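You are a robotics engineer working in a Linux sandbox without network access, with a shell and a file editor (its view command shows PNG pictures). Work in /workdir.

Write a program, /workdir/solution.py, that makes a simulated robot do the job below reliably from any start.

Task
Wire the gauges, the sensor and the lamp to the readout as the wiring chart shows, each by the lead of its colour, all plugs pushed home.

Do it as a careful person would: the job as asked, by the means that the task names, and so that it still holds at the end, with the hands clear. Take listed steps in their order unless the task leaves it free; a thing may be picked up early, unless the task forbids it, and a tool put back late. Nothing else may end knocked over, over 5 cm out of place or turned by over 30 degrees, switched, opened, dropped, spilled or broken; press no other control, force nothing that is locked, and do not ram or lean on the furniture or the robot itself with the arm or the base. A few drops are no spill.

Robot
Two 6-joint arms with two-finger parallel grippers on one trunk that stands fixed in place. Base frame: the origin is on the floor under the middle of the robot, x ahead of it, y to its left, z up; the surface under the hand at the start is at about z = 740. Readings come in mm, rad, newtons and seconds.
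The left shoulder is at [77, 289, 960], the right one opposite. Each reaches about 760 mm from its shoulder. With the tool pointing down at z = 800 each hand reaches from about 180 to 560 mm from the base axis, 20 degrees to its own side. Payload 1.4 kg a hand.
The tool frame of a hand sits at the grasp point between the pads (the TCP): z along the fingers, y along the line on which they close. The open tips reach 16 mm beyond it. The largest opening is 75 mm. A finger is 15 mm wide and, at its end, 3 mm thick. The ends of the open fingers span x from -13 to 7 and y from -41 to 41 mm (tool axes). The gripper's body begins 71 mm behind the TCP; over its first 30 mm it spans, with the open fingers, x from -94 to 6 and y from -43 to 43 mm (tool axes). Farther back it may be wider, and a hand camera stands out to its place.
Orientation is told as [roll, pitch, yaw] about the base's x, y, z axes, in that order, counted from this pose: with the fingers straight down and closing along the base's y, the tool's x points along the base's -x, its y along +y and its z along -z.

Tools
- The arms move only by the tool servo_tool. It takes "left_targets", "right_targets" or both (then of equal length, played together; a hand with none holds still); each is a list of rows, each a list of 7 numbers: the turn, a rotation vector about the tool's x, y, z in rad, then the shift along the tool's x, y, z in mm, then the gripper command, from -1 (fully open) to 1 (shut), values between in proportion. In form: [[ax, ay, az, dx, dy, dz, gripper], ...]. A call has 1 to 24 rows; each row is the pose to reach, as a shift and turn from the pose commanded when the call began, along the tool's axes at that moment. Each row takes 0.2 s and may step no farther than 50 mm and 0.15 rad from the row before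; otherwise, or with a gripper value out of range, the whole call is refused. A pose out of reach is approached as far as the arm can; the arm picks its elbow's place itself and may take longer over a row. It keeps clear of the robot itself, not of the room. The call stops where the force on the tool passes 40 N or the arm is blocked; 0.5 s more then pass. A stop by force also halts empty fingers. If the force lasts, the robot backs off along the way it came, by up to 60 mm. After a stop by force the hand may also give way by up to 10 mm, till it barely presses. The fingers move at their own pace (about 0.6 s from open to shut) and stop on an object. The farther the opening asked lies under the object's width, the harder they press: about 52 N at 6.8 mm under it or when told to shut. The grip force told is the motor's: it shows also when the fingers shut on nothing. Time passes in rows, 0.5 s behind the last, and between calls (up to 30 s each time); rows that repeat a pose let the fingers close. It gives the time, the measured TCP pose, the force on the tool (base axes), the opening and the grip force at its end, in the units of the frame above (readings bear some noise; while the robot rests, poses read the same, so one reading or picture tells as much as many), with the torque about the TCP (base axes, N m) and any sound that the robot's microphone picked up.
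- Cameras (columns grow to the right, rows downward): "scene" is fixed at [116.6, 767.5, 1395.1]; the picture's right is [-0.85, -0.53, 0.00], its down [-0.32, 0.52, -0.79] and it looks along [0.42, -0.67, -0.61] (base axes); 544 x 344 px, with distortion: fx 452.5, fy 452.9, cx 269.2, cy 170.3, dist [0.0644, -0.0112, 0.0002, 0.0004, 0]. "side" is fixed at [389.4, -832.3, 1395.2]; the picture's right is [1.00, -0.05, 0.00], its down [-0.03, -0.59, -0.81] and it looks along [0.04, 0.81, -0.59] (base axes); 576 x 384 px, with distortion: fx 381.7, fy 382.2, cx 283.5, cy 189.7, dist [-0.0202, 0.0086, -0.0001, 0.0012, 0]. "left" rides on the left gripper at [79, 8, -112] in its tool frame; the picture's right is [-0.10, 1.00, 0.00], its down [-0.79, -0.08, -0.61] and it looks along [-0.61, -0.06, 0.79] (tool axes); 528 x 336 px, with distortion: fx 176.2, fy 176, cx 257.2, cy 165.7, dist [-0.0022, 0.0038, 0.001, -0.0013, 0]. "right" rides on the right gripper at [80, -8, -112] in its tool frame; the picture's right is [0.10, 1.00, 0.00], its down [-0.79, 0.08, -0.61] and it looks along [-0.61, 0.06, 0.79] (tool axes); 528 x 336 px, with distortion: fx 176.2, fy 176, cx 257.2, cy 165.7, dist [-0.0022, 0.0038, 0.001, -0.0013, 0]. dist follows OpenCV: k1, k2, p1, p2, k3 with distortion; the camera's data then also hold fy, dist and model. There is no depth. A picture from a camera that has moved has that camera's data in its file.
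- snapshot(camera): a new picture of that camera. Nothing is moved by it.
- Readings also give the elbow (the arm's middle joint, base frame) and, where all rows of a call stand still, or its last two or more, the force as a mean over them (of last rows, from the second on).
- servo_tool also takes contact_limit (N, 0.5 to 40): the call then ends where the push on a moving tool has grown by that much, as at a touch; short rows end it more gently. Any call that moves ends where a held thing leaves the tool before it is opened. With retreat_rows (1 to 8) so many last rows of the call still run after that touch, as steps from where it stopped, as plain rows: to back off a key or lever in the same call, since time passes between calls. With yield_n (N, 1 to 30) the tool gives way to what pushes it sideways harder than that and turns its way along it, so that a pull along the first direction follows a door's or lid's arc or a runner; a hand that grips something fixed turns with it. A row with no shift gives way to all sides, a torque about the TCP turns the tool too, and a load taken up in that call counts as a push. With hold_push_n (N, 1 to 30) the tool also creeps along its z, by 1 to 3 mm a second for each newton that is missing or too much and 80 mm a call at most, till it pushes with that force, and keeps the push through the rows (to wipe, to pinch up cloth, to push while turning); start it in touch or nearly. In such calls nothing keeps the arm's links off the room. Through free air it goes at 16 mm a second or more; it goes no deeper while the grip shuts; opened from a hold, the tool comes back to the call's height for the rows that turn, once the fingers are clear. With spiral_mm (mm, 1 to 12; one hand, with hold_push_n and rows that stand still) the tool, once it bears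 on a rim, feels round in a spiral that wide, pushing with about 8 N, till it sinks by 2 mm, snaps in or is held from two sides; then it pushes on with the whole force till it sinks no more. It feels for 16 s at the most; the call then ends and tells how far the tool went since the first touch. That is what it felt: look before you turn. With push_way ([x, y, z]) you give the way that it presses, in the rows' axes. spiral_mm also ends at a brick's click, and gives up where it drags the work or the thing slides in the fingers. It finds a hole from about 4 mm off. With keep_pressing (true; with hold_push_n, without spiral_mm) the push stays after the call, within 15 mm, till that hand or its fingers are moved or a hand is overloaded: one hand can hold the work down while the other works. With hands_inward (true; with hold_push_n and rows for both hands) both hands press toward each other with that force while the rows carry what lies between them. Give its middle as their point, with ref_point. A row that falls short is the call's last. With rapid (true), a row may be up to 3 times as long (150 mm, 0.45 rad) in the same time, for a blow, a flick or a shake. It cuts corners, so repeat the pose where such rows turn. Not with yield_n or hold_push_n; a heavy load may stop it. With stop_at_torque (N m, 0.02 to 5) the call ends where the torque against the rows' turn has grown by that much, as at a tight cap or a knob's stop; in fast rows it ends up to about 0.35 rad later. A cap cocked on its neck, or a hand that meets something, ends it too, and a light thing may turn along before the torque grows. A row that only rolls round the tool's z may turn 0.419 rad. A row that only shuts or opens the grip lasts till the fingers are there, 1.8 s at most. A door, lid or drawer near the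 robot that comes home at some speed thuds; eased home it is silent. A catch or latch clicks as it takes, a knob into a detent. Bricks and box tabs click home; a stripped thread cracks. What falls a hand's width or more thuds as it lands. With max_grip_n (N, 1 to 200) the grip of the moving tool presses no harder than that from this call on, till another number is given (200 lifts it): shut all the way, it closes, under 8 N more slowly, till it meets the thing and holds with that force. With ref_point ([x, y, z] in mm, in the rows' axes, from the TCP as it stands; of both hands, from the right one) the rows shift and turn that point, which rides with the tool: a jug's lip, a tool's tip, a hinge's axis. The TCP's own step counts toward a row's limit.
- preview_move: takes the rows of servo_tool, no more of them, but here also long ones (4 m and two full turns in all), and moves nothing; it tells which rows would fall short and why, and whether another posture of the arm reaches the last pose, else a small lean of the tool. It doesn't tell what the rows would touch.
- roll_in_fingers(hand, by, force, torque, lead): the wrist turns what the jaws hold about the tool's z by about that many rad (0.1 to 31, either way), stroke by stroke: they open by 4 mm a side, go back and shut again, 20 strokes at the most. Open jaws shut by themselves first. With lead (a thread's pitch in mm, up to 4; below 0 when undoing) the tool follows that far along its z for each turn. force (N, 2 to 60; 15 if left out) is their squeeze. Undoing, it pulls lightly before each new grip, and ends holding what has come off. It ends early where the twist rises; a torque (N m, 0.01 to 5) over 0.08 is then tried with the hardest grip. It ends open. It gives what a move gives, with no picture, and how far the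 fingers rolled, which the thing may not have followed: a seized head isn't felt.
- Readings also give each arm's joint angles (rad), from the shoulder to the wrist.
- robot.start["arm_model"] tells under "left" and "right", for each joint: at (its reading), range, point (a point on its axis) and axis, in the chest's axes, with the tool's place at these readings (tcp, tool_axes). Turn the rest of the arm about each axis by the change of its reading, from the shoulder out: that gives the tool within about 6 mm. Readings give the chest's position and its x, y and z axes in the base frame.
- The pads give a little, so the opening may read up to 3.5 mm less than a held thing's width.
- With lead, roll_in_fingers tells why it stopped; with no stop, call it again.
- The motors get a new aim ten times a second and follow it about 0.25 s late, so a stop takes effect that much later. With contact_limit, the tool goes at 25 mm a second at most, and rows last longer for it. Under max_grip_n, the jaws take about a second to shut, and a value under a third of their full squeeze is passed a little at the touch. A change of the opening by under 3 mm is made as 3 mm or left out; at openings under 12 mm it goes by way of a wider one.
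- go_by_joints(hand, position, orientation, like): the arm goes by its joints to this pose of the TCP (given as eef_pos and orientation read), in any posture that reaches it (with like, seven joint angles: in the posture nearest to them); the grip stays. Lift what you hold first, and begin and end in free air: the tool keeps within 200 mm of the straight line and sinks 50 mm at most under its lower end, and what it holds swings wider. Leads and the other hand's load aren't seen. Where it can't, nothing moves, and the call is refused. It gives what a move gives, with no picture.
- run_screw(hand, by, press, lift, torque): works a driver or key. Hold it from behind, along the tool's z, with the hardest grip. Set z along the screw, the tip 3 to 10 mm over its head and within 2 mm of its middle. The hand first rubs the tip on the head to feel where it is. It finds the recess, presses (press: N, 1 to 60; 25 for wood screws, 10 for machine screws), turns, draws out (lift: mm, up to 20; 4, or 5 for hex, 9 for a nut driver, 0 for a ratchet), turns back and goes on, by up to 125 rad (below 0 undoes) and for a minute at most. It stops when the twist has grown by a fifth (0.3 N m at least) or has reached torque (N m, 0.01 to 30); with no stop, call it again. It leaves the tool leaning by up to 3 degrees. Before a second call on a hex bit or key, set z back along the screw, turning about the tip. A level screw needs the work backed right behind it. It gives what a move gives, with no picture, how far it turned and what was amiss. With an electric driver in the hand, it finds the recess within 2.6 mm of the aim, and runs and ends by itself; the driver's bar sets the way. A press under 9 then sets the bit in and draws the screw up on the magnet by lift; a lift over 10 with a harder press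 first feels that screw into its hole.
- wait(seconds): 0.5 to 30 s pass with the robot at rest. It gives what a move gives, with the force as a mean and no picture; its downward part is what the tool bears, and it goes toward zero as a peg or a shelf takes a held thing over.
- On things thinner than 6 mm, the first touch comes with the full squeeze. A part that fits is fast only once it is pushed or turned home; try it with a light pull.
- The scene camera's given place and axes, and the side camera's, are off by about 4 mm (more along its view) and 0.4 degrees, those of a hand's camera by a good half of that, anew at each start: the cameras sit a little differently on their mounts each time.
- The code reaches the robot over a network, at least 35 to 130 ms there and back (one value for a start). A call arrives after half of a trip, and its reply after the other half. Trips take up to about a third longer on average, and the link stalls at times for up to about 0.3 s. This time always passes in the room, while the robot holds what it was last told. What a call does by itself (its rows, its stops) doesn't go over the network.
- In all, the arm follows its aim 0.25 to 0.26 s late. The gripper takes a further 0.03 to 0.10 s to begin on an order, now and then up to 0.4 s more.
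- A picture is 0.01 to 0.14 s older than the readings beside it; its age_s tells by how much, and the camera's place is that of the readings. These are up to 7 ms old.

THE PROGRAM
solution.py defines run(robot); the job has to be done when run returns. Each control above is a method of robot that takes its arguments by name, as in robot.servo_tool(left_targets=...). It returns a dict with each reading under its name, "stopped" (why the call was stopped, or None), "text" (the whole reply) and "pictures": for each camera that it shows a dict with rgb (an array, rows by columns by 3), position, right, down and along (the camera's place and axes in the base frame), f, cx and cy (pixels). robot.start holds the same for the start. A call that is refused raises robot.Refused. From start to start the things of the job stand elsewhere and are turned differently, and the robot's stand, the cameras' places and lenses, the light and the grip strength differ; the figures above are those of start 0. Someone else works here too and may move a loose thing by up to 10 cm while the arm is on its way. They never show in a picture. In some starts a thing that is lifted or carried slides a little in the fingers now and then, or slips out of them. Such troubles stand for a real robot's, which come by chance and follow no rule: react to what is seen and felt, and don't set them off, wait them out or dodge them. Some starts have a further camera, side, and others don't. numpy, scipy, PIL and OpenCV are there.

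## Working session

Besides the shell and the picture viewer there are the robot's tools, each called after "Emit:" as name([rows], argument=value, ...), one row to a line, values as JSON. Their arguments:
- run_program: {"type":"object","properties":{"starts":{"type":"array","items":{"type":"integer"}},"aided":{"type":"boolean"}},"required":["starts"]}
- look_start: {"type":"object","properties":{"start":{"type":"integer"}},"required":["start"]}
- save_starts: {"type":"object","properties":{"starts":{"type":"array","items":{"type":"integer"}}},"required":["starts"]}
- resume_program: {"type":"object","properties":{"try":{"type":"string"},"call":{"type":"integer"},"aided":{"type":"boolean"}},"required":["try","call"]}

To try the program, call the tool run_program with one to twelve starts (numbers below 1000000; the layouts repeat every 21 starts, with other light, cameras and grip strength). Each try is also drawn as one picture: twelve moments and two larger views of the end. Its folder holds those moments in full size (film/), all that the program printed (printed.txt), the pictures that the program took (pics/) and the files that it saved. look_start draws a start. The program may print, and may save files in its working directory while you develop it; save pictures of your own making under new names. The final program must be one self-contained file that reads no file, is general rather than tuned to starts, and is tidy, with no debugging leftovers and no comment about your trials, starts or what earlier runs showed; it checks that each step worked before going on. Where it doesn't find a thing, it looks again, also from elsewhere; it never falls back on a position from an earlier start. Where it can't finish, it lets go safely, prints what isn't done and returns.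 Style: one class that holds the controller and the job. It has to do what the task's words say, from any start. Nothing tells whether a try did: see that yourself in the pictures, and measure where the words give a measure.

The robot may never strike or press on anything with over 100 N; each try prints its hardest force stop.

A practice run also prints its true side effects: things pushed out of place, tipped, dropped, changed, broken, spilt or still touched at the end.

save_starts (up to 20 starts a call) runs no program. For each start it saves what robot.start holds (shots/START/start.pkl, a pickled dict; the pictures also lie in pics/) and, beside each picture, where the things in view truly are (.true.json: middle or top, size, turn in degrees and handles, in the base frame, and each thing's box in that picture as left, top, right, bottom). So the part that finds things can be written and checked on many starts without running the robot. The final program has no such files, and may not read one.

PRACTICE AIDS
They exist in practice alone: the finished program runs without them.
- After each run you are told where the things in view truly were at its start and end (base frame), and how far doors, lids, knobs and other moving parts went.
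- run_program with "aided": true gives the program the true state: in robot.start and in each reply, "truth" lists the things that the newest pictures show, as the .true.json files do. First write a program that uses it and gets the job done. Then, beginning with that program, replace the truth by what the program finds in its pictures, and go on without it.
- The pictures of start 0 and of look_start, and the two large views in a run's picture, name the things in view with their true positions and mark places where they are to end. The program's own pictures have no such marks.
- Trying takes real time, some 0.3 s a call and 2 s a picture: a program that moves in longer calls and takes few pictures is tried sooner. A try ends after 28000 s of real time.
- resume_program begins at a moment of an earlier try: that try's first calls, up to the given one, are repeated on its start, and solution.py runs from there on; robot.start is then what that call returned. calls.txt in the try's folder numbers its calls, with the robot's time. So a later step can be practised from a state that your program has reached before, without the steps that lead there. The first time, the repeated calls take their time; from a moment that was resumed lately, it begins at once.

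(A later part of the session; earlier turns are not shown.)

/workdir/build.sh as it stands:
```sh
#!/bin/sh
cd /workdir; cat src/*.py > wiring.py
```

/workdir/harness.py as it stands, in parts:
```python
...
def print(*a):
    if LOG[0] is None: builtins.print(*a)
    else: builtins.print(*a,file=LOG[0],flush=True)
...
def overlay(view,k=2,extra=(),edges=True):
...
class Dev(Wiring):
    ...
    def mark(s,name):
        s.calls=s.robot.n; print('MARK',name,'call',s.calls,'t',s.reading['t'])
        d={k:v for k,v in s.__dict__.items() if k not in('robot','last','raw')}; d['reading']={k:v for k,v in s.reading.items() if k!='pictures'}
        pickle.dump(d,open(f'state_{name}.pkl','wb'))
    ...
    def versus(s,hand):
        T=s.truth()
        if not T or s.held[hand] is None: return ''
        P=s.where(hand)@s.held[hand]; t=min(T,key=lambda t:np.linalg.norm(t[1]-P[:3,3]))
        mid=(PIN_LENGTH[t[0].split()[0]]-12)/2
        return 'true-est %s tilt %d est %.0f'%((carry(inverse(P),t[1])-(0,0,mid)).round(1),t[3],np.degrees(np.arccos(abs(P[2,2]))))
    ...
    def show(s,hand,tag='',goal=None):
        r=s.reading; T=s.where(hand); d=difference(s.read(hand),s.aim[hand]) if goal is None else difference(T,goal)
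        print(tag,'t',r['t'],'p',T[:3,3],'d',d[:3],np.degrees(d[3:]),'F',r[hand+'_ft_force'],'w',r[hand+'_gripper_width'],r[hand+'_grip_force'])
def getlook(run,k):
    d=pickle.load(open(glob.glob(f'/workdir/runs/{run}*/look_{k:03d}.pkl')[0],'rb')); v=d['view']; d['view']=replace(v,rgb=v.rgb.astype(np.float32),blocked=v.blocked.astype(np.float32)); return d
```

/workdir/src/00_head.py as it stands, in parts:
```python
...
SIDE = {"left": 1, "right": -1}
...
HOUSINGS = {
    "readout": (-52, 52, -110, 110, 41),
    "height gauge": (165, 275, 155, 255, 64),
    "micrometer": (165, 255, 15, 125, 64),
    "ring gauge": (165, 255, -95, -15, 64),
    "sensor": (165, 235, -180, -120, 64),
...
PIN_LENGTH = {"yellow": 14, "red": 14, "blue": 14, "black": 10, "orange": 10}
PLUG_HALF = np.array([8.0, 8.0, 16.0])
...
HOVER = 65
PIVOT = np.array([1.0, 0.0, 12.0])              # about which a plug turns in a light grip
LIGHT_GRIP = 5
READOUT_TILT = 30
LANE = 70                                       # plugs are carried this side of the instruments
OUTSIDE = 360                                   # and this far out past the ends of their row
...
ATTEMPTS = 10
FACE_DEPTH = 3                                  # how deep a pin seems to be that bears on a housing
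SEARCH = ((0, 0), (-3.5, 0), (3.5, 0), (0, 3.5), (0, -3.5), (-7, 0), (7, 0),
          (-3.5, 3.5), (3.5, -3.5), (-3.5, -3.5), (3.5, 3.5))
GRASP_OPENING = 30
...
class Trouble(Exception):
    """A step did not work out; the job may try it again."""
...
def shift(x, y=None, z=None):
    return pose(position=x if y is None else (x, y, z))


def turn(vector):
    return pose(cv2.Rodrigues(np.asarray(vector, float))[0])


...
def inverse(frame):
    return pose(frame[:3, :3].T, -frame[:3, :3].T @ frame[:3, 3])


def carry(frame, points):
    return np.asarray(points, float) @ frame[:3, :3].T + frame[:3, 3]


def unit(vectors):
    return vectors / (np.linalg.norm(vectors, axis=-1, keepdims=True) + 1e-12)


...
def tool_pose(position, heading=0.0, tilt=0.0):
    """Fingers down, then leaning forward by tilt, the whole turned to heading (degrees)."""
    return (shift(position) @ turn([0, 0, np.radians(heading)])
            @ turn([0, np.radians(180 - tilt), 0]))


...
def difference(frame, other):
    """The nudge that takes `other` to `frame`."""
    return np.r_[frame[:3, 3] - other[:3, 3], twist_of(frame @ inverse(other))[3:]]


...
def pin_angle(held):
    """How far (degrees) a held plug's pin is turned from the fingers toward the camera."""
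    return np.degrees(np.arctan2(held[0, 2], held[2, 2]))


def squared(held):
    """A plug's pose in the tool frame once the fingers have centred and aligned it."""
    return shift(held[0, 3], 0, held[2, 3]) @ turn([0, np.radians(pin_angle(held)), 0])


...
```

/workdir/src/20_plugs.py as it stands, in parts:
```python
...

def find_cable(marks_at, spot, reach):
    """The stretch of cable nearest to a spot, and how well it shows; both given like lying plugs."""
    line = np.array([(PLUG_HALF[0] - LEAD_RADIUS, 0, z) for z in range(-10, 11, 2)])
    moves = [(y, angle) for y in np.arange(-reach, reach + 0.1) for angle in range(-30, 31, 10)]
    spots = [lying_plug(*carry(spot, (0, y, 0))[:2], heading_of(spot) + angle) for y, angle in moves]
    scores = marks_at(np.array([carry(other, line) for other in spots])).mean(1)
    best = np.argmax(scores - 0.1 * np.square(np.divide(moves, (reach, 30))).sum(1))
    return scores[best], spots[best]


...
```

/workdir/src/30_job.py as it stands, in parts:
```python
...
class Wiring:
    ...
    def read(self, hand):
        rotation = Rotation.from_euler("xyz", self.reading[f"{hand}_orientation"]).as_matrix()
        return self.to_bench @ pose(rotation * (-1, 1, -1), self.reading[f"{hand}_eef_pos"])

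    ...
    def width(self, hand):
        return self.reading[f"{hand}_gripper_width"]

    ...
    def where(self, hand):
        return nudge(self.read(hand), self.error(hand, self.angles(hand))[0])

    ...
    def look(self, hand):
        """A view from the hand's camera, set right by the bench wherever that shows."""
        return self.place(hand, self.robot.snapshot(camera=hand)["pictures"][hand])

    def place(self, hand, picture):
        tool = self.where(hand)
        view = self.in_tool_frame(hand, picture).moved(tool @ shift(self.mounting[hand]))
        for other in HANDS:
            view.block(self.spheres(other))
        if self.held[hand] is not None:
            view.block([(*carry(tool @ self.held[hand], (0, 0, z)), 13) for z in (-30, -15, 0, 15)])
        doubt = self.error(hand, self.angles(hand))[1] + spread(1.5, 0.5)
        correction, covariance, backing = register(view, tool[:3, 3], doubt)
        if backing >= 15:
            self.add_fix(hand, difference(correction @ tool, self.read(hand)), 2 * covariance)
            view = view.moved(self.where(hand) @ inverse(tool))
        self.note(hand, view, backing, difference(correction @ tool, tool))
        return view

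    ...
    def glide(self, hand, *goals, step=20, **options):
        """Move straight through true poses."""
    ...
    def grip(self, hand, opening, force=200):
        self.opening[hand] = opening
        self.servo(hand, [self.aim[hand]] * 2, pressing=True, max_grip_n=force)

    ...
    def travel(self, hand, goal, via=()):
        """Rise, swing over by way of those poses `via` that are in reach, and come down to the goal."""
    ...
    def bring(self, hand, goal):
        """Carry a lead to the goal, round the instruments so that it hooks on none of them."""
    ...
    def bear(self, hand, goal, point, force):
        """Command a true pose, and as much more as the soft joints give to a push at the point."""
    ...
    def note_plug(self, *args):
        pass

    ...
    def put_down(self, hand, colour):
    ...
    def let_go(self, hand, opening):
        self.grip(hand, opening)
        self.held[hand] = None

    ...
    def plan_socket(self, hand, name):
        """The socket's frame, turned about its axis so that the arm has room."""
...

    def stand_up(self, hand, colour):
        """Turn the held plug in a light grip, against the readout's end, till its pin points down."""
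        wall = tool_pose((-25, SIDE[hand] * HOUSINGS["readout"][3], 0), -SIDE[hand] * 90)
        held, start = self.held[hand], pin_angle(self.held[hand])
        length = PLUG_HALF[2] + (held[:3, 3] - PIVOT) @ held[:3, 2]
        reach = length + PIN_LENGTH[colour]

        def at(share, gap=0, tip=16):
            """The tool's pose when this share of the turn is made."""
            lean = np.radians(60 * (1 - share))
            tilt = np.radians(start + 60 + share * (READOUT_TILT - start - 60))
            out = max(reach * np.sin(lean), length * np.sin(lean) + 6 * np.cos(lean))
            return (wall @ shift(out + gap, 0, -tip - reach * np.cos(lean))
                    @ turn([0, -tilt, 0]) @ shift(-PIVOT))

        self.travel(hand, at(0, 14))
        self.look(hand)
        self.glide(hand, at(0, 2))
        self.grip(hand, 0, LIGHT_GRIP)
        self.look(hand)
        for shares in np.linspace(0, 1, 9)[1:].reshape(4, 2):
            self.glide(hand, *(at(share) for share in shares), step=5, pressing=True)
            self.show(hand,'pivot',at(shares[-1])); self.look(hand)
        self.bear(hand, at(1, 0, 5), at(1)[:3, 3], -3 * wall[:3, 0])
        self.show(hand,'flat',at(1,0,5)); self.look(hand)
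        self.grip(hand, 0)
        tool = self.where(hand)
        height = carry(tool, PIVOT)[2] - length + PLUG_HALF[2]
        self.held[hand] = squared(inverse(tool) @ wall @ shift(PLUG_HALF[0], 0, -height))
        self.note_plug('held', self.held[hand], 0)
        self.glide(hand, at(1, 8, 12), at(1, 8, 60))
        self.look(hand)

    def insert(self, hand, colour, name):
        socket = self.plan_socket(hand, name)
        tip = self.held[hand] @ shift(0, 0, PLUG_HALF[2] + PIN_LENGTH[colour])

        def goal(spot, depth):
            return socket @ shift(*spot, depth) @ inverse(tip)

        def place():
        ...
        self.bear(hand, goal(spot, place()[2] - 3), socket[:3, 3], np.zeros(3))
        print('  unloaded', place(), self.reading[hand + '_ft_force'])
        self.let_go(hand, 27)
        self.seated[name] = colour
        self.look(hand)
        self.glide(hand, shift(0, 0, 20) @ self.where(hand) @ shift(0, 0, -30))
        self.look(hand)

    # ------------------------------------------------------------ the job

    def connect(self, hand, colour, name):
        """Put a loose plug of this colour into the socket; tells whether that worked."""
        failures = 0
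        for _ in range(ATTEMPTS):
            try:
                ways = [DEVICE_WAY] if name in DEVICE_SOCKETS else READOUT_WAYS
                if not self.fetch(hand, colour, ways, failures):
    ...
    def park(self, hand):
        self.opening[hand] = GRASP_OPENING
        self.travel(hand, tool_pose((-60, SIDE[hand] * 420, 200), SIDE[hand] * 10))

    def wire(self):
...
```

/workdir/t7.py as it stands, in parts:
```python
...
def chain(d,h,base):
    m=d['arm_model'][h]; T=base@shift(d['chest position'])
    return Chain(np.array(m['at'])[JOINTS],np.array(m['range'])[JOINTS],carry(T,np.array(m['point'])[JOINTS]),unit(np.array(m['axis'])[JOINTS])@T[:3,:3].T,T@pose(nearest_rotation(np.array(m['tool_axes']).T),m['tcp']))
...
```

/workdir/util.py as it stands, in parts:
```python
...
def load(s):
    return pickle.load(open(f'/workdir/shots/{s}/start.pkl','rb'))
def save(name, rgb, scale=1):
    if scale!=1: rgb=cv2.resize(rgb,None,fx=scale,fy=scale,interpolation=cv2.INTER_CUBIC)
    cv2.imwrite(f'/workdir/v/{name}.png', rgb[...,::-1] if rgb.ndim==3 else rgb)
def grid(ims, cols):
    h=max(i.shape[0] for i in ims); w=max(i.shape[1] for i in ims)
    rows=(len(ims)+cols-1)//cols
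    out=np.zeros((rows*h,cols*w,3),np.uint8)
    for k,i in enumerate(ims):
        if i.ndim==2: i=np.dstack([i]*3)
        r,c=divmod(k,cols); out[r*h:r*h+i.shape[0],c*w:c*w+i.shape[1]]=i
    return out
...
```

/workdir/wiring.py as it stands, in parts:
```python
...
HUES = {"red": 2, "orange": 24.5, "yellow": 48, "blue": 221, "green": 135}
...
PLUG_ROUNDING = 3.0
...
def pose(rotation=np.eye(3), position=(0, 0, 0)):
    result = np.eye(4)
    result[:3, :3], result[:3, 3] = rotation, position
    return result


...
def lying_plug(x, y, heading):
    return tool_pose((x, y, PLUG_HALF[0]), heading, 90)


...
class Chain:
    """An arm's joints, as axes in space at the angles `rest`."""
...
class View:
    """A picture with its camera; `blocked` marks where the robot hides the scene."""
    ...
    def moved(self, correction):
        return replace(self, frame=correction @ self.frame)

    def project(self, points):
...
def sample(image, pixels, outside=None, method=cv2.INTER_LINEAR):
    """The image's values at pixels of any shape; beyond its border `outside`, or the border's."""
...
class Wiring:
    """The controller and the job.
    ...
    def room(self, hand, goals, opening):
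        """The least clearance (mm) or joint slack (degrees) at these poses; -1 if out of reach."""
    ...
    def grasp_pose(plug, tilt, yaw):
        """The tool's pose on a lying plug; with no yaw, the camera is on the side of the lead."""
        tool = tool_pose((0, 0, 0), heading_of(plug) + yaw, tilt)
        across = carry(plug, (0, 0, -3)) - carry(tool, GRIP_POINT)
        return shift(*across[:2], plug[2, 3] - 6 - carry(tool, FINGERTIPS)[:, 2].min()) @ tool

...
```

View /workdir/v/a.png

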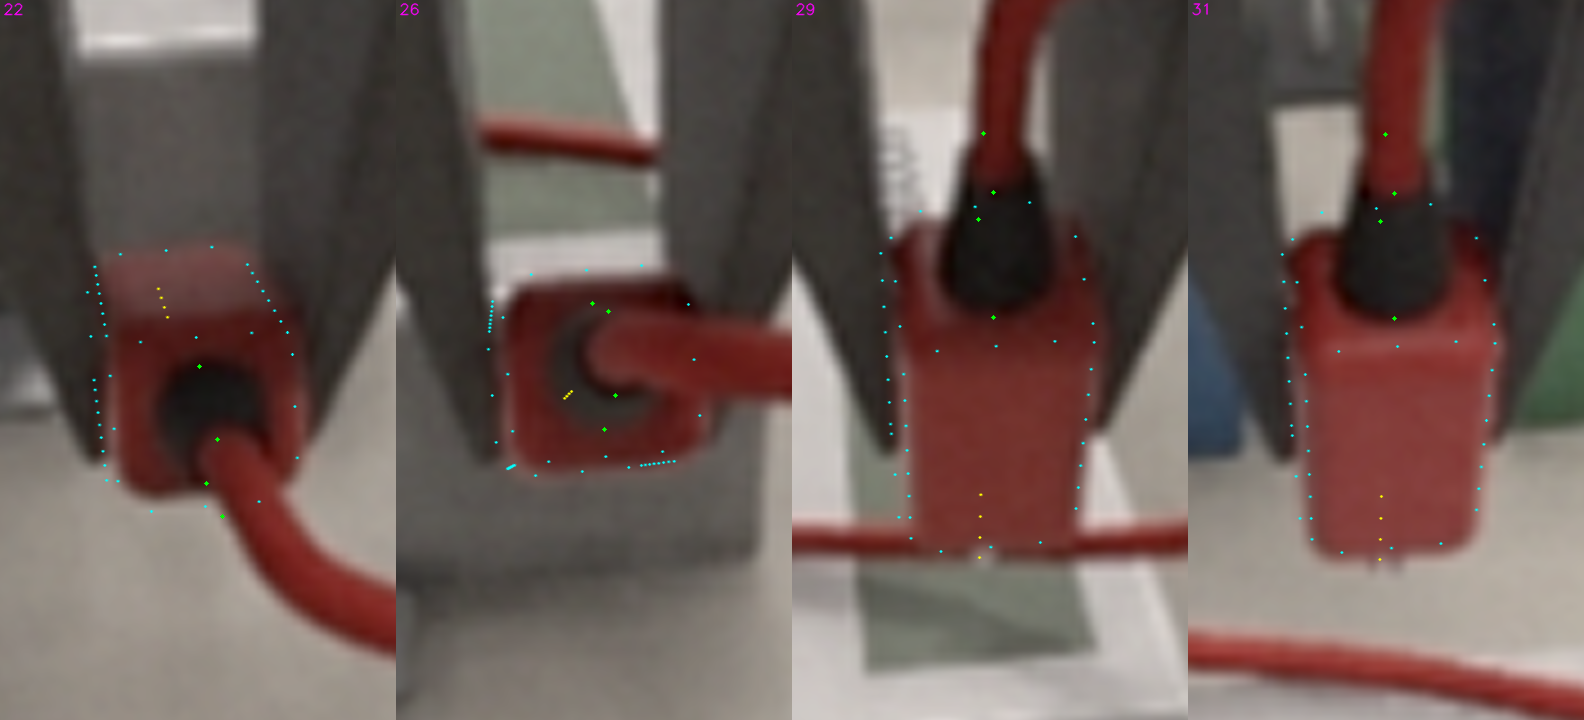

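```bash
cd /workdir && python - <<'E'
p='src/30_job.py'; s=open(p).read()
a=s.index("    def stand_up(self"); b=s.index("    # ------------------------------------------------------------ the job")
s=s[:a]+'''    def stand_up(self, hand, colour):
        """Turn the held plug in a light grip, against the readout's end, till its pin points ahead."""
        held, side = self.held[hand], SIDE[hand]
        wall, tip = HOUSINGS["readout"][3], shift(0, 0, PLUG_HALF[2] + PIN_LENGTH[colour])

        def turned(share):
            angle = np.radians(share * (UPRIGHT - pin_angle(held)))
            return shift(PIVOT) @ turn([0, angle, 0]) @ shift(-PIVOT) @ held

        def tool(share, gap=0):
            pin = tool_pose((-25, side * (wall + 1 + gap), 18), -side * 90, 60 - 22 * share)
            return pin @ inverse(turned(share) @ tip)

        self.travel(hand, tool(0, 14))
        self.look(hand)
        self.glide(hand, tool(0, 3))
        self.grip(hand, 0, LIGHT_GRIP)
        for share in np.linspace(0, 1, 7)[1:]:
            self.glide(hand, tool(share), step=5)
            self.show(hand,'pivot',tool(share))
        for _ in range(4):
            self.glide(hand, tool(1))
            self.show(hand,'pivot',tool(1))
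            if side * difference(self.where(hand), tool(1))[1] < 1.5:
                break
        self.grip(hand, 0)
        shares, here = np.linspace(0, 1.5, 91), self.where(hand)
        gaps = [side * (here @ turned(share) @ tip)[1, 3] - wall - 1 for share in shares]
        self.held[hand] = turned(shares[np.argmin(np.abs(gaps))])
        self.note_plug('held', self.held[hand], 0)
        self.glide(hand, tool(1, 10), shift(0, 0, 45) @ tool(1, 10))
        self.look(hand)

    def insert(self, hand, colour, name):
        """Feel for the housing's face beside the socket, then for the socket, and push home."""
        socket = self.plan_socket(hand, name)
        pin = shift(0, 0, PLUG_HALF[2] + PIN_LENGTH[colour])

        def goal(spot, depth):
            return socket @ shift(*spot, depth) @ inverse(self.held[hand] @ pin)

        def place():
            return (inverse(socket) @ self.where(hand) @ self.held[hand] @ pin)[:3, 3]

        def press(spot, force, depth=None):
            depth = max(place()[2], -1) + 1.2 if depth is None else depth
            self.bear(hand, goal(spot, depth), socket[:3, 3], force * socket[:3, 2])
            print('  press', force, place(), self.reading[hand + '_ft_force'], 'snap' in self.reading['text'])
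            return place()[2]

        def probe(spot):
            """How deep the pin goes at this spot under a light push."""
            for depth in (-8, -4):
                self.glide(hand, goal(spot, depth))
            for force in (0, 2):
                depth = press(spot, force)
            for _ in range(8):
                before, depth = depth, press(spot, 4)
                if depth < before + 0.7:
                    break
            return press(spot, 6)

        self.bring(hand, goal((0, 0), -30))
        self.look(hand)
        self.glide(hand, goal((0, 0), -14))
        sight = unit(self.held[hand][:3, 3] - carry(inverse(self.where(hand)), self.look(hand).eye))
        short = probe(BESIDE) - FACE_DEPTH
        press(BESIDE, 0, short - 6)
        self.held[hand] = squared(shift(-short * sight / (sight @ self.held[hand][:3, 2]))
                                  @ self.held[hand])
        self.note_plug('held short %.1f' % short, self.held[hand], 0)
        self.look(hand)
        for spot in SEARCH:
            if probe(spot) > FACE_DEPTH + 3:
                break
            press(spot, 0, -6)
        else:
            self.glide(hand, goal((0, 0), -25))
            raise Trouble(f"the {colour} pin did not find its socket")
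        spot, home = place()[:2], False
        for force in range(9, 34, 3):
            depth = press(spot, force)
            home = "snap" in self.reading["text"]
            if home or self.reading["stopped"] or depth > PIN_LENGTH[colour] + 12:
                break
        press(spot, 0, min(depth - 3, PIN_LENGTH[colour]))
        if not home:
            self.glide(hand, goal(spot, -25), step=5)
            raise Trouble(f"the {colour} plug did not go home")
        self.let_go(hand, 27)
        self.seated[name] = colour
        self.look(hand)
        self.glide(hand, shift(0, 0, 20) @ self.where(hand) @ shift(0, 0, -30))
        self.look(hand)

'''+s[b:]
s=s.replace('''                if self.held[hand] is not None:
                    self.put_down(hand, colour)
        return False
''','''                self.recover(hand, colour)
        return False

    def recover(self, hand, colour):
        """Lay down whatever the hand still holds, and lift the hand clear."""
        if self.held[hand] is not None and self.width(hand) > 1.5:
            self.put_down(hand, colour)
        else:
            self.let_go(hand, GRASP_OPENING)
''')
open(p,'w').write(s)
p='src/00_head.py'; s=open(p).read()
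s=s.replace("PIVOT = np.array([1.0, 0.0, 12.0]) ","PIVOT = np.array([-4.0, 0.0, 5.0]) ")
s=s.replace("READOUT_TILT = 30\n","UPRIGHT = 10\nBESIDE = (0, 9)\n")
s=s.replace("FACE_DEPTH = 3 ","FACE_DEPTH = 2 ")
open(p,'w').write(s)
E
sh build.sh; cat > solution.py <<'E'
import sys; sys.path.insert(0,'/workdir')
from harness import *
def run(robot):
    j=Dev(robot,('020','3_held'))
    j.stand_up('left','red'); j.insert('left','red','3')
E
```

```text
(no output)
```

Emit:
resume_program(try="020_start0", call=71, aided=true)

```text
start 0: the program crashed; ended at 192 s after 113 calls; force stops 0; side effects: wire red lead a is still touched; picture: runs/021_start0/film.png
truly, at the start (base frame, mm): yellow lead middle [444.0, 311.0, 743.0]; yellow plug middle [428.0, 198.0, 748.0], turned 58.0 degrees; yellow plug middle [358.0, 237.0, 748.0], turned 76.0 degrees; red lead middle [514.0, 450.0, 743.0]; red plug middle [587.0, 363.0, 748.0], turned 105.0 degrees; red plug middle [512.0, 336.0, 748.0], turned 125.0 degrees; blue lead middle [457.0, -418.0, 744.0]; blue plug middle [495.0, -312.0, 748.0], turned 138.0 degrees; blue plug middle [417.0, -312.0, 748.0], turned -90.0 degrees; black lead middle [597.0, -425.0, 743.0]; black plug middle [624.0, -317.0, 748.0], turned 95.0 degrees; black plug middle [545.0, -327.0, 748.0], turned 89.0 degrees; orange lead middle [420.0, -273.0, 743.0]; orange plug middle [489.0, -186.0, 748.0], turned 74.0 degrees; orange plug middle [413.0, -162.0, 748.0], turned 79.0 degrees
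truly, at the end (base frame, mm): yellow lead middle [443.0, 312.0, 743.0]; yellow plug middle [429.0, 200.0, 748.0], turned 105.0 degrees; yellow plug middle [346.0, 244.0, 748.0], turned 45.0 degrees; red lead middle [388.0, 26.0, 816.0]; red plug middle [382.0, 30.0, 833.0], turned 0.0 degrees; red plug middle [502.0, 100.0, 774.0], turned -68.0 degrees; blue lead middle [457.0, -418.0, 744.0]; blue plug middle [495.0, -312.0, 748.0], turned 138.0 degrees; blue plug middle [417.0, -312.0, 748.0], turned -90.0 degrees; black lead middle [597.0, -425.0, 743.0]; black plug middle [624.0, -317.0, 748.0], turned 95.0 degrees; black plug middle [545.0, -327.0, 748.0], turned 89.0 degrees; orange lead middle [420.0, -273.0, 743.0]; orange plug middle [489.0, -186.0, 748.0], turned 74.0 degrees; orange plug middle [413.0, -162.0, 748.0], turned 79.0 degrees; wiring chart middle [804.0, 135.0, 903.0], turned -89.0 degrees
Traceback (most recent call last):
  File "solution.py", line 5, in run
    j.stand_up('left','red'); j.insert('left','red','3')
                              ~~~~~~~~^^^^^^^^^^^^^^^^^^
  File "/workdir/wiring.py", line 1295, in insert
    raise Trouble(f"the {colour} pin did not find its socket")
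wiring.Trouble: the red pin did not find its socket
```

```bash
cd /workdir && cat runs/021_start0/log.txt runs/021_start0/printed.txt
```

```text
  look 22 left call 74 backing 107 corr [-1.03  1.3   0.47] [ 0.13 -0.3   0.1 ] true-est [-0.6 -1.  -1.3] tilt 59 est 60
pivot t 95.5 p [-26.54 141.03  47.  ] d [-1.54  1.12 -0.45] [0.77 0.24 0.26] F [0.2, 0.8, 0.8] w 15.7 8.5
pivot t 96.5 p [-27.19 142.25  47.79] d [-2.19  3.67 -0.52] [1.12 0.18 0.48] F [-0.3, 2.6, -1.8] w 15.7 8.9
pivot t 97.5 p [-26.86 143.17  46.45] d [-1.86  6.07 -2.57] [1.78 0.38 0.66] F [1.2, 3.4, -0.3] w 15.8 8.6
pivot t 99.1 p [-25.05 135.73  48.22] d [-0.05  0.27 -1.37] [ 0.04  0.2  -0.18] F [-0.6, 3.0, 1.2] w 15.9 5.1
pivot t 100.1 p [-24.1  128.41  52.87] d [ 0.9  -5.26  2.86] [-1.34 -0.05  0.03] F [-1.0, 2.0, 1.0] w 15.9 4.9
pivot t 101.0 p [-23.34 130.14  50.14] d [ 1.66 -1.6  -0.15] [-0.34 -0.25 -0.09] F [0.0, 1.2, -0.8] w 15.8 4.8
pivot t 101.9 p [-25.04 130.15  50.52] d [-0.04 -1.59  0.23] [-0.64 -0.61 -0.52] F [0.2, 0.6, -1.1] w 15.8 4.1
   held [5.03 0.   7.01] alpha 13.0 [0. 0.] share 0.00
  look 23 left call 86 backing 114 corr [-1.08 -0.61 -0.15] [ 0.26 -0.03  0.05] true-est [ 1.6 -0.6 -2. ] tilt 46 est 36
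  look 24 left call 88 backing 305 corr [-0.42  0.16 -0.94] [0.07 0.02 0.08] true-est [ 2.  -0.6 -1.8] tilt 10 est 0
  look 25 left call 90 backing 318 corr [0.07 0.22 0.17] [-0.01 -0.01 -0.01] true-est [ 1.8 -0.5 -1.2] tilt 10 est 0
  press 0 [-0.1   9.34  0.48] [-0.9, 1.6, 0.2] False
  press 2 [ 0.33 10.31  2.87] [0.4, -1.3, 3.0] False
  press 4 [ 0.39 10.81  3.56] [-0.8, 0.5, 5.4] False
  press 6 [ 0.6  10.71  3.96] [-0.3, 0.5, 10.9] False
  press 0 [ 0.32  9.96 -2.71] [1.2, -1.0, 0.3] False
   held short 2.0 [6.49 0.   4.66] alpha 13.0 [0. 0.] share 0.00
  look 26 left call 98 backing 323 corr [-0.78 -0.79 -0.56] [ 0.08 -0.03 -0.07] true-est [-0.  -0.2  1.1] tilt 10 est 0
  press 0 [ 0.74  0.63 -0.21] [-0.1, -0.5, 1.3] False
  press 2 [0.68 1.17 1.2 ] [-0.3, -1.1, 3.5] False
  press 4 [1.24 0.95 1.89] [-0.4, 0.5, 5.3] False
  press 6 [0.95 1.35 2.19] [-0.9, 0.9, 9.5] False
  press 0 [ 0.44  0.91 -4.56] [1.4, -2.0, -0.1] False
  press 0 [-3.3   0.67 -1.97] [-0.5, 1.1, 2.6] False
  press 2 [-3.13  1.35 -0.55] [-0.5, 0.2, 0.3] False
  press 4 [-2.83  1.89  1.26] [1.0, -1.3, 4.7] False
  press 4 [-2.82  1.89  1.86] [0.4, -0.4, 9.1] False
  press 6 [-2.29  1.57  2.43] [-2.3, 0.8, 8.7] False
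  press 0 [-3.71 -0.3  -4.73] [1.2, -0.4, -1.0] False
  press 0 [ 2.85  0.16 -0.37] [-0.7, 0.1, -0.1] False
  press 2 [4.02 0.31 0.94] [0.1, 0.3, 0.1] False
  press 4 [5.13 0.24 2.95] [0.6, -1.3, -0.5] False
  press 4 [5.44 0.79 3.95] [0.3, -0.2, 3.8] False
  press 4 [5.54 0.79 4.05] [0.4, -1.1, 4.1] False
  press 6 [5.88 0.39 4.46] [0.3, -0.6, 5.6] False
  press 0 [ 4.51  0.16 -5.51] [0.4, 0.6, -1.1] False
  press 0 [-0.11  4.02 -0.03] [-0.6, -0.2, 0.4] False
  press 2 [-0.23  4.12  1.4 ] [-0.4, -0.3, 4.2] False
  press 4 [0.17 4.06 1.91] [0.5, -1.2, 8.6] False
  press 6 [0.38 4.49 2.05] [0.3, -0.5, 9.9] False
  press 0 [-0.05  4.14 -4.54] [0.8, 0.7, -0.4] False
  press 0 [-0.35 -3.68  0.44] [-0.8, -0.2, 0.4] False
  press 2 [-0.32 -3.6   1.56] [0.4, -0.1, 5.8] False
  press 4 [ 0.11 -3.68  2.04] [0.4, 1.2, 10.0] False
  press 6 [-0.08 -3.11  2.34] [0.3, 0.7, 12.8] False
  press 0 [ 0.89 -2.63 -3.12] [-0.3, 0.6, -0.2] False
  press 0 [-7.38 -0.22 -2.1 ] [-0.7, 1.0, 0.7] False
  press 2 [-8.87 -0.6  -0.54] [0.3, 0.1, 1.4] False
  press 4 [-8.68 -0.04  1.18] [0.6, 0.5, 3.6] False
  press 4 [-8.58  0.06  1.59] [0.6, -0.5, 5.2] False
  press 6 [-7.99 -0.06  2.09] [0.0, 0.6, 9.1] False
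  press 0 [-7.87  0.16 -4.82] [-0.1, 0.2, -0.9] False
  press 0 [ 7.1  -0.38 -0.16] [-1.7, 1.8, -1.0] False
  press 2 [ 7.64 -0.08  1.16] [0.7, -0.3, 3.0] False
  press 4 [ 6.14 -0.32  3.06] [1.3, -0.9, 1.6] False
  press 4 [ 6.44 -0.33  4.18] [-0.1, 0.6, 5.5] False
  press 4 [ 6.44 -0.34  4.48] [1.3, 0.0, 6.3] False
  press 6 [ 6.78 -0.65  4.97] [0.6, 0.1, 7.9] False
  press 0 [ 6.61 -0.6  -5.89] [1.0, -1.7, 0.5] False
  press 0 [-3.37  3.66 -0.15] [0.0, 1.1, 0.0] False
  press 2 [-3.43  4.04  1.37] [-0.2, 0.5, 3.5] False
  press 4 [-2.97  3.82  1.89] [0.6, -0.2, 8.8] False
  press 6 [-2.57  3.3   2.19] [0.3, 0.0, 11.7] False
  press 0 [-3.43  3.44 -4.88] [0.2, -1.3, -0.1] False
  press 0 [ 3.46 -3.64 -0.95] [-1.0, 0.5, -0.8] False
  press 2 [ 4.42 -2.96  0.99] [-0.6, 0.7, 3.0] False
  press 4 [ 4.56 -2.66  1.5 ] [0.0, -0.4, 8.3] False
  press 6 [ 5.12 -2.97  1.92] [-0.6, -0.2, 7.5] False
  press 0 [ 4.47 -2.68 -4.57] [0.3, -1.1, -0.6] False
  press 0 [-2.85 -2.86 -0.9 ] [0.7, -0.8, 0.3] False
  press 2 [-3.41 -2.91  1.15] [0.6, 0.0, 5.0] False
  press 4 [-2.79 -2.72  1.86] [0.6, -0.4, 8.6] False
  press 4 [-2.99 -2.55  1.97] [0.2, 0.0, 9.7] False
  press 6 [-3.07 -2.14  2.23] [-1.0, 0.1, 10.7] False
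  press 0 [-2.39 -2.61 -3.65] [-0.1, -0.4, -0.8] False
  press 0 [ 3.49  3.3  -0.15] [0.4, 0.0, 0.2] False
  press 2 [4.09 4.14 1.27] [0.8, 0.0, 5.1] False
  press 4 [4.54 4.02 2.04] [-1.6, 0.6, 7.1] False
  press 4 [4.84 3.72 2.14] [-2.0, -0.1, 7.8] False
  press 6 [4.96 3.91 2.24] [0.0, -1.1, 11.4] False
  press 0 [ 3.69  3.13 -4.9 ] [0.8, -1.2, -0.4] False
Traceback (most recent call last):
  File "solution.py", line 5, in run
    j.stand_up('left','red'); j.insert('left','red','3')
                              ~~~~~~~~^^^^^^^^^^^^^^^^^^
  File "/workdir/wiring.py", line 1295, in insert
    raise Trouble(f"the {colour} pin did not find its socket")
wiring.Trouble: the red pin did not find its socket
```

```bash
cd /workdir && cat t19.py | head -40; cat > t21.py <<'E'
import sys,pickle; from harness import *
O=pickle.load(open('O.pkl','rb'))
def job(s):
    st=pickle.load(open(f'shots/{s}/start.pkl','rb'))
    j=Wiring.__new__(Wiring); j.to_bench=shift(-O[s][0],-O[s][1],-740)
    chest=j.to_bench@pose(np.transpose(st["chest axes"]),st["chest position"])
    j.chain={h:Chain.of(st['arm_model'][h],chest) for h in HANDS}; j.fixes={h:[] for h in HANDS}; j.seated={}; return j
if __name__=='__main__':
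  j=job(0); print(np.degrees(j.chain['left'].limits))
  plug=lying_plug(0,0,180); tool=j.grasp_pose(plug,-30,180); held=squared(inverse(tool)@plug@turn([0,0,np.pi])); print(held)
  for s in range(21):
    j=job(s); out=[]
    for c,dev,ch in WIRING:
        hand='left' if DEVICE_SOCKETS[dev][1]>0 else 'right'
        r={h:j.room(hand,[tool_pose(SOCKETS[ch],h)@shift(0,0,z)@inverse(held) for z in (-16,-75)],26) for h in range(-50,51,10)}
        ok=[h for h in r if r[h]>3]
        out.append(f"{ch}:{min(ok) if ok else '-'}..{max(ok) if ok else '-'}({max(r.values()):.0f})")
        j.seated[dev]=c; j.seated[ch]=c
    print(s,np.round(O[s][:2]),*out)
E
python t21.py
```

```text
from t15 import *
lo,hi=box_limits([*HOUSINGS.values(),*FITTINGS,CHART_ROOM])
for s in range(21):
    o=np.array(O[s])[:2]; B=shift(*o,740); ch={h:Chain.of(d['arm_model'][h],inverse(B)@shift(d['chest position'])) for h in HANDS}
    line=f'{s} {o.round()} '; res={}
    for col,p,hd in layout(s):
        h='left' if col in('yellow','red') else 'right'; plug=lying_plug(*(p-o),hd)
        def ok(T,extra=0):
            az=unit(np.r_[T[:2,3]-ch[h].points[0][:2],0])
            for up in(0,55):
                q=ch[h].solve(shift(0,0,up)@shift(az*extra)@T)
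                if q is None or ch[h].slack(q)<4: return False
                sp=ch[h].spheres(q,30)
                if (box_distance(sp[:,:3],lo,hi)-sp[:,3]).min()<3: return False
            return True
        G=Wiring.grasp_pose
        k='D' if ok(G(plug,40,0)) else 'a' if any(ok(G(plug,t,y)) for t in(0,15,30,40,-15) for y in(0,180)) else None
        if k is None:
            k='X(%.0f)'%np.linalg.norm(p-(77,289*SIDE[h]))
            for extra in (30,15,0):
                f=[(b,t,y) for b in(50,80,110) for y in (0,25,-25,50,-50,180,155,205,130,230) for t in (20,45) if ok(G(plug@shift(0,0,-b),t,y),extra)]
                if f: k=f'c{extra}{min(f,key=lambda e:abs(wrap(2*e[2])))}'.replace(' ',''); break
        res.setdefault(col,[]).append(k)
    print(line,' '.join(f'{c[:3]}:'+'/'.join(v) for c,v in res.items() if v!=['D','D']))
[[-148.  173.]
 [ -88.  118.]
 [   2.  175.]
 [ -88.   88.]
 [   2.  178.]
 [-118.  118.]]
[[ 0.5   0.    0.87 -1.18]
 [ 0.    1.    0.    0.  ]
 [-0.87  0.    0.5  11.85]
 [ 0.    0.    0.    1.  ]]
0 [352  30] 3:-40..40(9) 1:-20..40(9) 2:-10..10(7) TRIG:-10..50(9) OUT:-10..50(9)
1 [ 349. -116.] 3:-40..20(9) 1:-40..40(9) 2:-10..10(7) TRIG:-10..50(9) OUT:-10..50(9)
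2 [ 349. -118.] 3:-40..20(9) 1:-40..40(9) 2:-10..10(7) TRIG:-10..50(9) OUT:-10..50(9)
3 [405. -70.] 3:-40..30(9) 1:-40..40(9) 2:-10..10(7) TRIG:-10..50(9) OUT:-10..50(9)
4 [352. -70.] 3:-40..30(9) 1:-40..40(9) 2:-10..10(7) TRIG:-10..50(9) OUT:-10..50(9)
5 [400. -72.] 3:-40..30(9) 1:-40..40(9) 2:-10..10(7) TRIG:-10..50(9) OUT:-10..50(9)
6 [407. -18.] 3:-40..40(9) 1:-30..40(9) 2:-10..10(7) TRIG:-10..50(9) OUT:-10..50(9)
7 [351. -26.] 3:-40..40(9) 1:-30..40(9) 2:-10..10(7) TRIG:-10..50(9) OUT:-10..50(9)
8 [354. -16.] 3:-40..40(9) 1:-30..40(9) 2:-10..10(7) TRIG:-10..50(9) OUT:-10..50(9)
9 [299.  25.] 3:-40..30(9) 1:30..40(9) 2:-..-(-0) TRIG:30..50(9) OUT:30..50(9)
10 [350. -75.] 3:-40..30(9) 1:-40..40(9) 2:-10..10(7) TRIG:-10..50(9) OUT:-10..50(9)
11 [301.  -9.] 3:-40..30(9) 1:-30..40(9) 2:-..-(-0) TRIG:30..50(9) OUT:30..50(9)
12 [356.  82.] 3:-40..40(9) 1:-10..40(9) 2:-10..10(7) TRIG:-10..50(9) OUT:-10..50(9)
13 [400. -74.] 3:-40..30(9) 1:-40..40(9) 2:-10..10(7) TRIG:-10..50(9) OUT:-10..50(9)
14 [348.  37.] 3:-40..40(9) 1:-20..40(9) 2:-10..10(7) TRIG:-10..50(9) OUT:-10..50(9)
15 [399. -23.] 3:-40..40(9) 1:-30..40(9) 2:-10..10(7) TRIG:-10..50(9) OUT:-10..50(9)
16 [407. -33.] 3:-40..30(9) 1:-30..40(9) 2:-10..10(7) TRIG:-10..50(9) OUT:-10..50(9)
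17 [351.  82.] 3:-40..40(9) 1:-10..40(9) 2:-10..10(7) TRIG:-10..50(9) OUT:-10..50(9)
18 [371.  62.] 3:-40..40(9) 1:-20..40(9) 2:-10..10(7) TRIG:-10..50(9) OUT:-10..50(9)
19 [ 304. -124.] 3:-40..-30(9) 1:-30..40(9) 2:-..-(-0) TRIG:50..50(6) OUT:50..50(7)
20 [351.  33.] 3:-40..40(9) 1:-20..40(9) 2:-10..10(7) TRIG:-10..50(9) OUT:-10..50(9)
```

```bash
cd /workdir && cat > t22.py <<'E'
from t21 import *; import util
ims=[]
for s in (9,19):
    st=pickle.load(open(f'shots/{s}/start.pkl','rb'))
    for c in ('scene','side'):
        if c not in st['pictures']: continue
        v=View.of(st['pictures'][c]); k=1.4
        im=cv2.resize((255*(v.rgb/255)**.6).astype(np.uint8),None,fx=k,fy=k)
        for z in (800,875):
            for u in v.project([(162,y,z) for y in range(-440,441,20)]): cv2.circle(im,tuple(int(x*k) for x in u),1,(255,0,0),-1)
        ims.append(im[:480,:760])
util.save('a',util.grid(ims,2))
E
python t22.py
```

```text
(no output)
```

View /workdir/v/a.png

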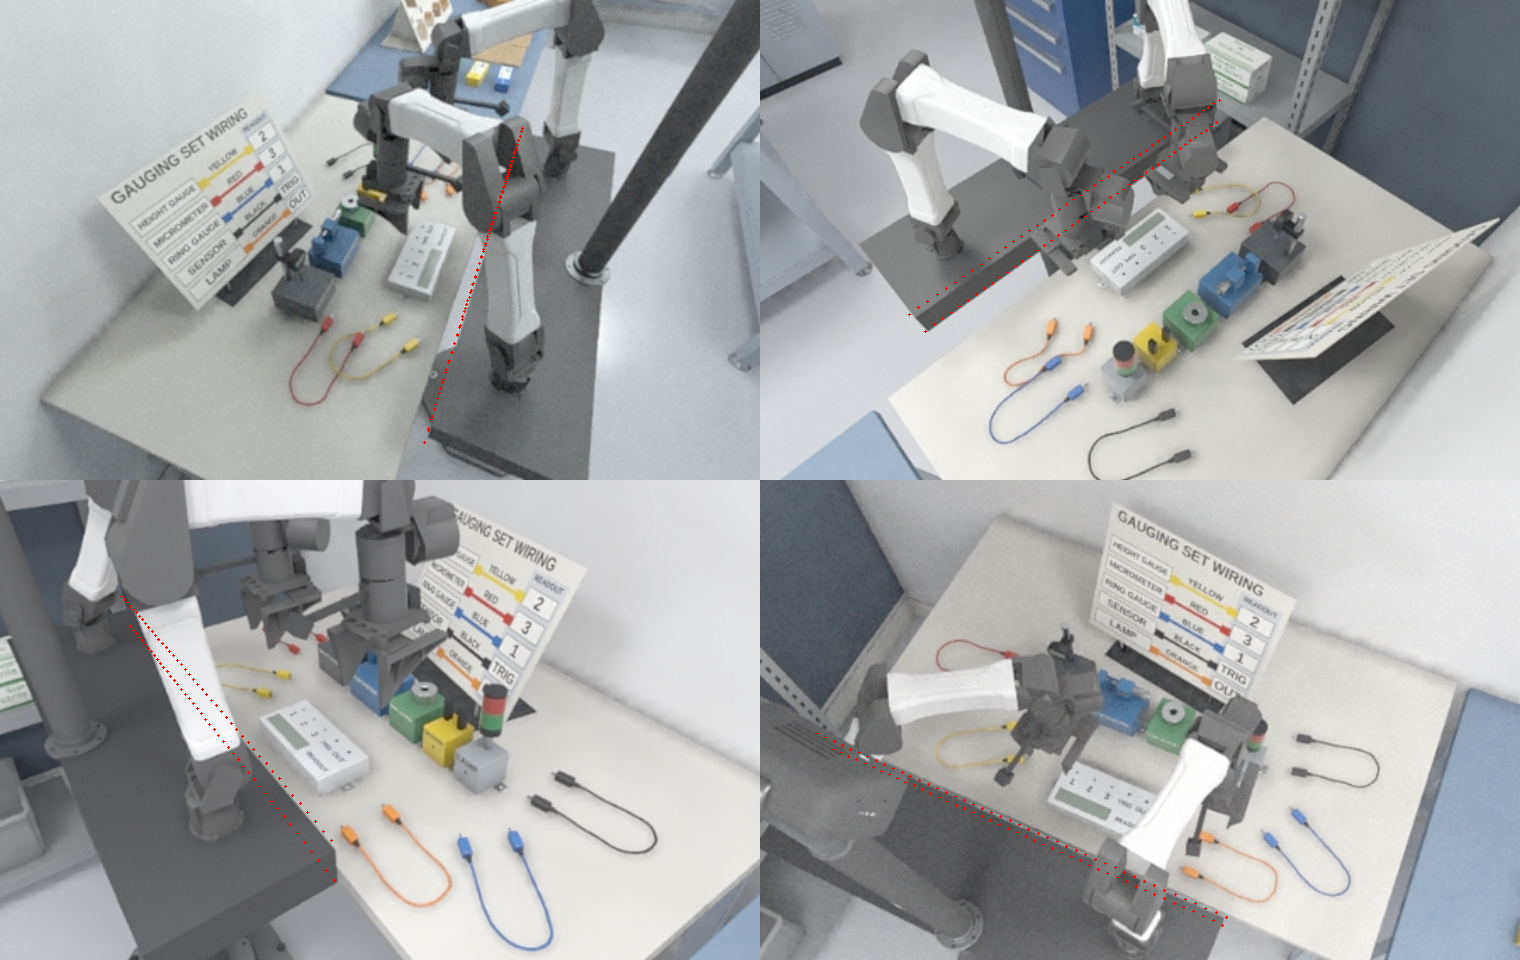

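```bash
cd /workdir && python - <<'E'
p='src/20_plugs.py'; s=open(p).read()
s=s.replace('''def find_cable(''','''def richness(rgb, colour):
    """How much of this colour each pixel holds; a white gloss does not change it."""
    if colour == "black":
        return -rgb.mean(2) / 2
    pure = cv2.cvtColor(np.float32([[[HUES[colour], 1, 1]]]), cv2.COLOR_HSV2RGB).ravel()
    return rgb @ unit(pure - pure.mean())


def find_held(view, colour, held, millimetres, degrees):
    """A held plug's pose, from the two ends of its silhouette between the fingers.

    The view is in the tool frame.  It tells the plug's angle and its place across the line of
    sight, which may be off by about so much.  Gives the pose and how clearly it shows.
    """
    sight = unit((held[:3, 3] - view.eye) * (1, 0, 1))
    across = np.cross((0, 1, 0), sight)
    moves = np.stack(np.meshgrid(np.linspace(-2.5, 2.5, 81), np.linspace(-2.5, 2.5, 61)), -1)
    moves = moves.reshape(-1, 2)
    middles = held[:3, 3] + millimetres * moves[:, :1] * across
    angles = np.radians(pin_angle(held) + degrees * moves[:, 1:])
    pins = np.hstack([np.sin(angles), 0 * angles, np.cos(angles)])
    core, columns = PLUG_HALF - PLUG_ROUNDING, np.linspace(-6, 6, 13)[:, None]
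    corners = sum(axes * half * np.sign(axes @ across)[:, None]
                  for axes, half in ((pins, core[2]), (np.cross((0, 1, 0), pins), core[0])))
    rim = across * np.sqrt(PLUG_ROUNDING ** 2 - np.maximum(np.abs(columns) - core[1], 0) ** 2)
    image, clear = richness(view.rgb, colour), []
    for sign in (1, -1):
        points = (middles + sign * corners)[:, None] + sign * rim + columns * (0, 1, 0)
        inside, outside = (sample(image, view.project(points + k * sign * across),
                                  method=cv2.INTER_CUBIC) for k in (-0.9, 0.9))
        clear.append(np.sqrt(np.maximum(inside - outside, 0)).mean(1))
    best = np.argmax(clear[0] + clear[1] - 0.15 * (moves ** 2).sum(1))
    return shift(middles[best]) @ turn([0, angles[best, 0], 0]), min(clear[0][best], clear[1][best])


def find_cable(''')
open(p,'w').write(s)
E
sh build.sh; cat > t23.py <<'E'
import sys; from harness import *; import util
def true_held(d):
    P=d['tool']@d['held']; t=min(d['truth'],key=lambda t:np.linalg.norm(t[1]-P[:3,3]))
    return t
ims=[]
for a in sys.argv[1:]:
  run,ks=a.split(':')
  for k in ks.split(','):
    d=getlook(run,int(k)); v=d['view'].moved(inverse(d['tool'])); c=d['colour']
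    if d['held'] is None: continue
    held,clear=find_held(v,c,d['held'],2.5,8)
    P=d['tool']@held; t=true_held(d); mid=(PIN_LENGTH[c]-12)/2
    print(run,k,c,'prior',d['held'][[0,2],3],'%.1f'%pin_angle(d['held']),'fit',held[[0,2],3],'%.1f'%pin_angle(held),'clear %.1f'%clear,'true-est',(carry(inverse(P),t[1])-(0,0,mid)).round(1),'tilt %d est %.1f'%(t[3],np.degrees(np.arccos(abs(P[2,2])))))
    K=5; im=overlay(v,K,[held],False); m=v.project((0,0,10.)).astype(int); im=im[(m[1]-28)*K:(m[1]+28)*K,(m[0]-19)*K:(m[0]+19)*K]
    ims.append(util.lab(im[::-1,::-1],k))
util.save('a',util.grid(ims,8))
E
python t23.py 020:21,22,23,24,25,26,30,31 021:22,23,24,25,26 018:7,8,9
```

```text
020 21 red prior [-1.67 13.95] -49.9 fit [-3.11 13.02] -52.5 clear 2.4 true-est [ 0.2 -0.6 -1.1] tilt 89 est 86.9
020 22 red prior [-1.67 13.95] -49.9 fit [-2.33 13.52] -49.2 clear 2.4 true-est [ 0.1 -0.7 -1. ] tilt 59 est 59.4
020 23 red prior [-1.67 13.95] -49.9 fit [-2.46 13.44] -49.9 clear 2.5 true-est [ 0.4 -0.3 -1.5] tilt 58 est 60.0
020 24 red prior [-1.67 13.95] -49.9 fit [-2.59 13.36] -49.2 clear 2.3 true-est [ 0.6 -0.4 -1.9] tilt 62 est 63.1
020 25 red prior [-1.67 13.95] -49.9 fit [-2.59 13.36] -48.5 clear 2.3 true-est [ 0.4 -1.3 -1.9] tilt 64 est 65.4
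020 26 red prior [-1.67 13.95] -49.9 fit [-2.19 13.61] -37.9 clear 3.0 true-est [ 2.  -0.8 -4.4] tilt 51 est 59.5
020 30 red prior [ 2.   15.19] 29.1 fit [-0.94 13.4 ] 29.1 clear 0.2 true-est [ 8.1 -0.6 -1.6] tilt 26 est 0.6
020 31 red prior [ 2.   15.19] 29.1 fit [ 0.66 14.38] 9.7 clear 1.2 true-est [ 5.7 -0.8 -5.5] tilt 26 est 19.3
021 22 red prior [-1.67 13.95] -49.9 fit [-2.46 13.44] -48.5 clear 2.6 true-est [ 0.3 -1.  -1.6] tilt 59 est 58.8
021 23 red prior [5.03 7.01] 13.0 fit [4.36 6.6 ] 5.0 clear 1.5 true-est [ 2.1 -0.6 -1.7] tilt 46 est 43.8
021 24 red prior [5.03 7.01] 13.0 fit [4.76 6.84] 4.3 clear 2.0 true-est [ 2.1 -0.6 -1.9] tilt 10 est 8.6
021 25 red prior [5.03 7.01] 13.0 fit [4.76 6.84] 5.0 clear 1.9 true-est [ 2.  -0.5 -1.3] tilt 10 est 8.0
021 26 red prior [6.49 4.66] 13.0 fit [6.49 4.66] 1.7 clear 1.7 true-est [ 0.4 -0.2  1.1] tilt 10 est 11.3
018 7 red prior [-0.04 17.15] -50.7 fit [ 0.09 17.24] -53.3 clear 1.4 true-est [-1.  -0.7  2.2] tilt 90 est 85.9
018 8 red prior [-0.04 17.15] -50.7 fit [ 0.49 17.48] -51.3 clear 4.9 true-est [-0.6 -4.2  1.1] tilt 89 est 88.9
018 9 red prior [-0.04 17.15] -50.7 fit [-0.44 16.91] -50.0 clear 2.1 true-est [-0.2 -5.   0.2] tilt 89 est 89.3
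```

```bash
cd /workdir && python - <<'E'
p='src/30_job.py'; s=open(p).read()
s=s.replace('''    def stand_up(self, hand, colour):''','''    def check_held(self, hand, colour):
        """Measure the plug's pose in the fingers anew; gives the line of sight to it."""
        view = self.look(hand).moved(inverse(self.where(hand)))
        if not 12.5 < self.width(hand) < 17.5:
            raise Trouble(f"the {colour} plug has slipped")
        held, clear = find_held(view, colour, self.held[hand], 2.5, 8)
        if clear > 1:
            self.held[hand] = held
        self.note_plug('held clear %.1f' % clear + self.versus(hand), held, 0)
        return unit((held[:3, 3] - view.eye) * (1, 0, 1))

    def stand_up(self, hand, colour):''')
s=s.replace('''        self.glide(hand, tool(1, 10), shift(0, 0, 45) @ tool(1, 10))
        self.look(hand)
''','''        self.glide(hand, tool(1, 10), shift(0, 0, 45) @ tool(1, 10))
        self.check_held(hand, colour)
''')
s=s.replace('''        self.bring(hand, goal((0, 0), -30))
        self.look(hand)
        self.glide(hand, goal((0, 0), -14))
        sight = unit(self.held[hand][:3, 3] - carry(inverse(self.where(hand)), self.look(hand).eye))
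''','''        self.bring(hand, goal((0, 0), -30))
        self.check_held(hand, colour)
        self.glide(hand, goal((0, 0), -14))
        sight = self.check_held(hand, colour)
''')
s=s.replace('''        self.note_plug('held short %.1f' % short, self.held[hand], 0)
        self.look(hand)
''','''        self.note_plug('held short %.1f' % short, self.held[hand], 0)
        self.check_held(hand, colour)
''')
s=s.replace('''            print('  press', force, place(), self.reading[hand + '_ft_force'], 'snap' in self.reading['text'])
''','''            if force > 4: print('  press', force, place(), self.reading[hand + '_ft_force'], 'snap' in self.reading['text'])
''')
s=s.replace('''            self.glide(hand, tool(share), step=5)
            self.show(hand,'pivot',tool(share))
''','''            self.glide(hand, tool(share), step=5)
            print('  pivot %.1f' % (side * difference(self.where(hand), tool(share))[1]), self.reading[hand + '_grip_force'])
''')
s=s.replace('''            self.show(hand,'pivot',tool(1))
''','''            print('  pivot %.1f' % (side * difference(self.where(hand), tool(1))[1]), self.reading[hand + '_grip_force'])
''')
s=s.replace("60 - 22 * share","55 - 20 * share")
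open(p,'w').write(s)
p='src/00_head.py'; s=open(p).read()
s=s.replace("PIVOT = np.array([-4.0, 0.0, 5.0]) ","PIVOT = np.array([-5.0, 0.0, 2.5]) ")
s=s.replace("UPRIGHT = 10\n","UPRIGHT = -10\n").replace("LIGHT_GRIP = 5","LIGHT_GRIP = 3")
open(p,'w').write(s)
E
sh build.sh; cat > solution.py <<'E'
import sys; sys.path.insert(0,'/workdir')
from harness import *
def run(robot):
    j=Dev(robot,('020','3_held'))
    j.stand_up('left','red'); j.insert('left','red','3'); j.park('left'); j.mark('x'); j.wire()
E
```

```text
(no output)
```

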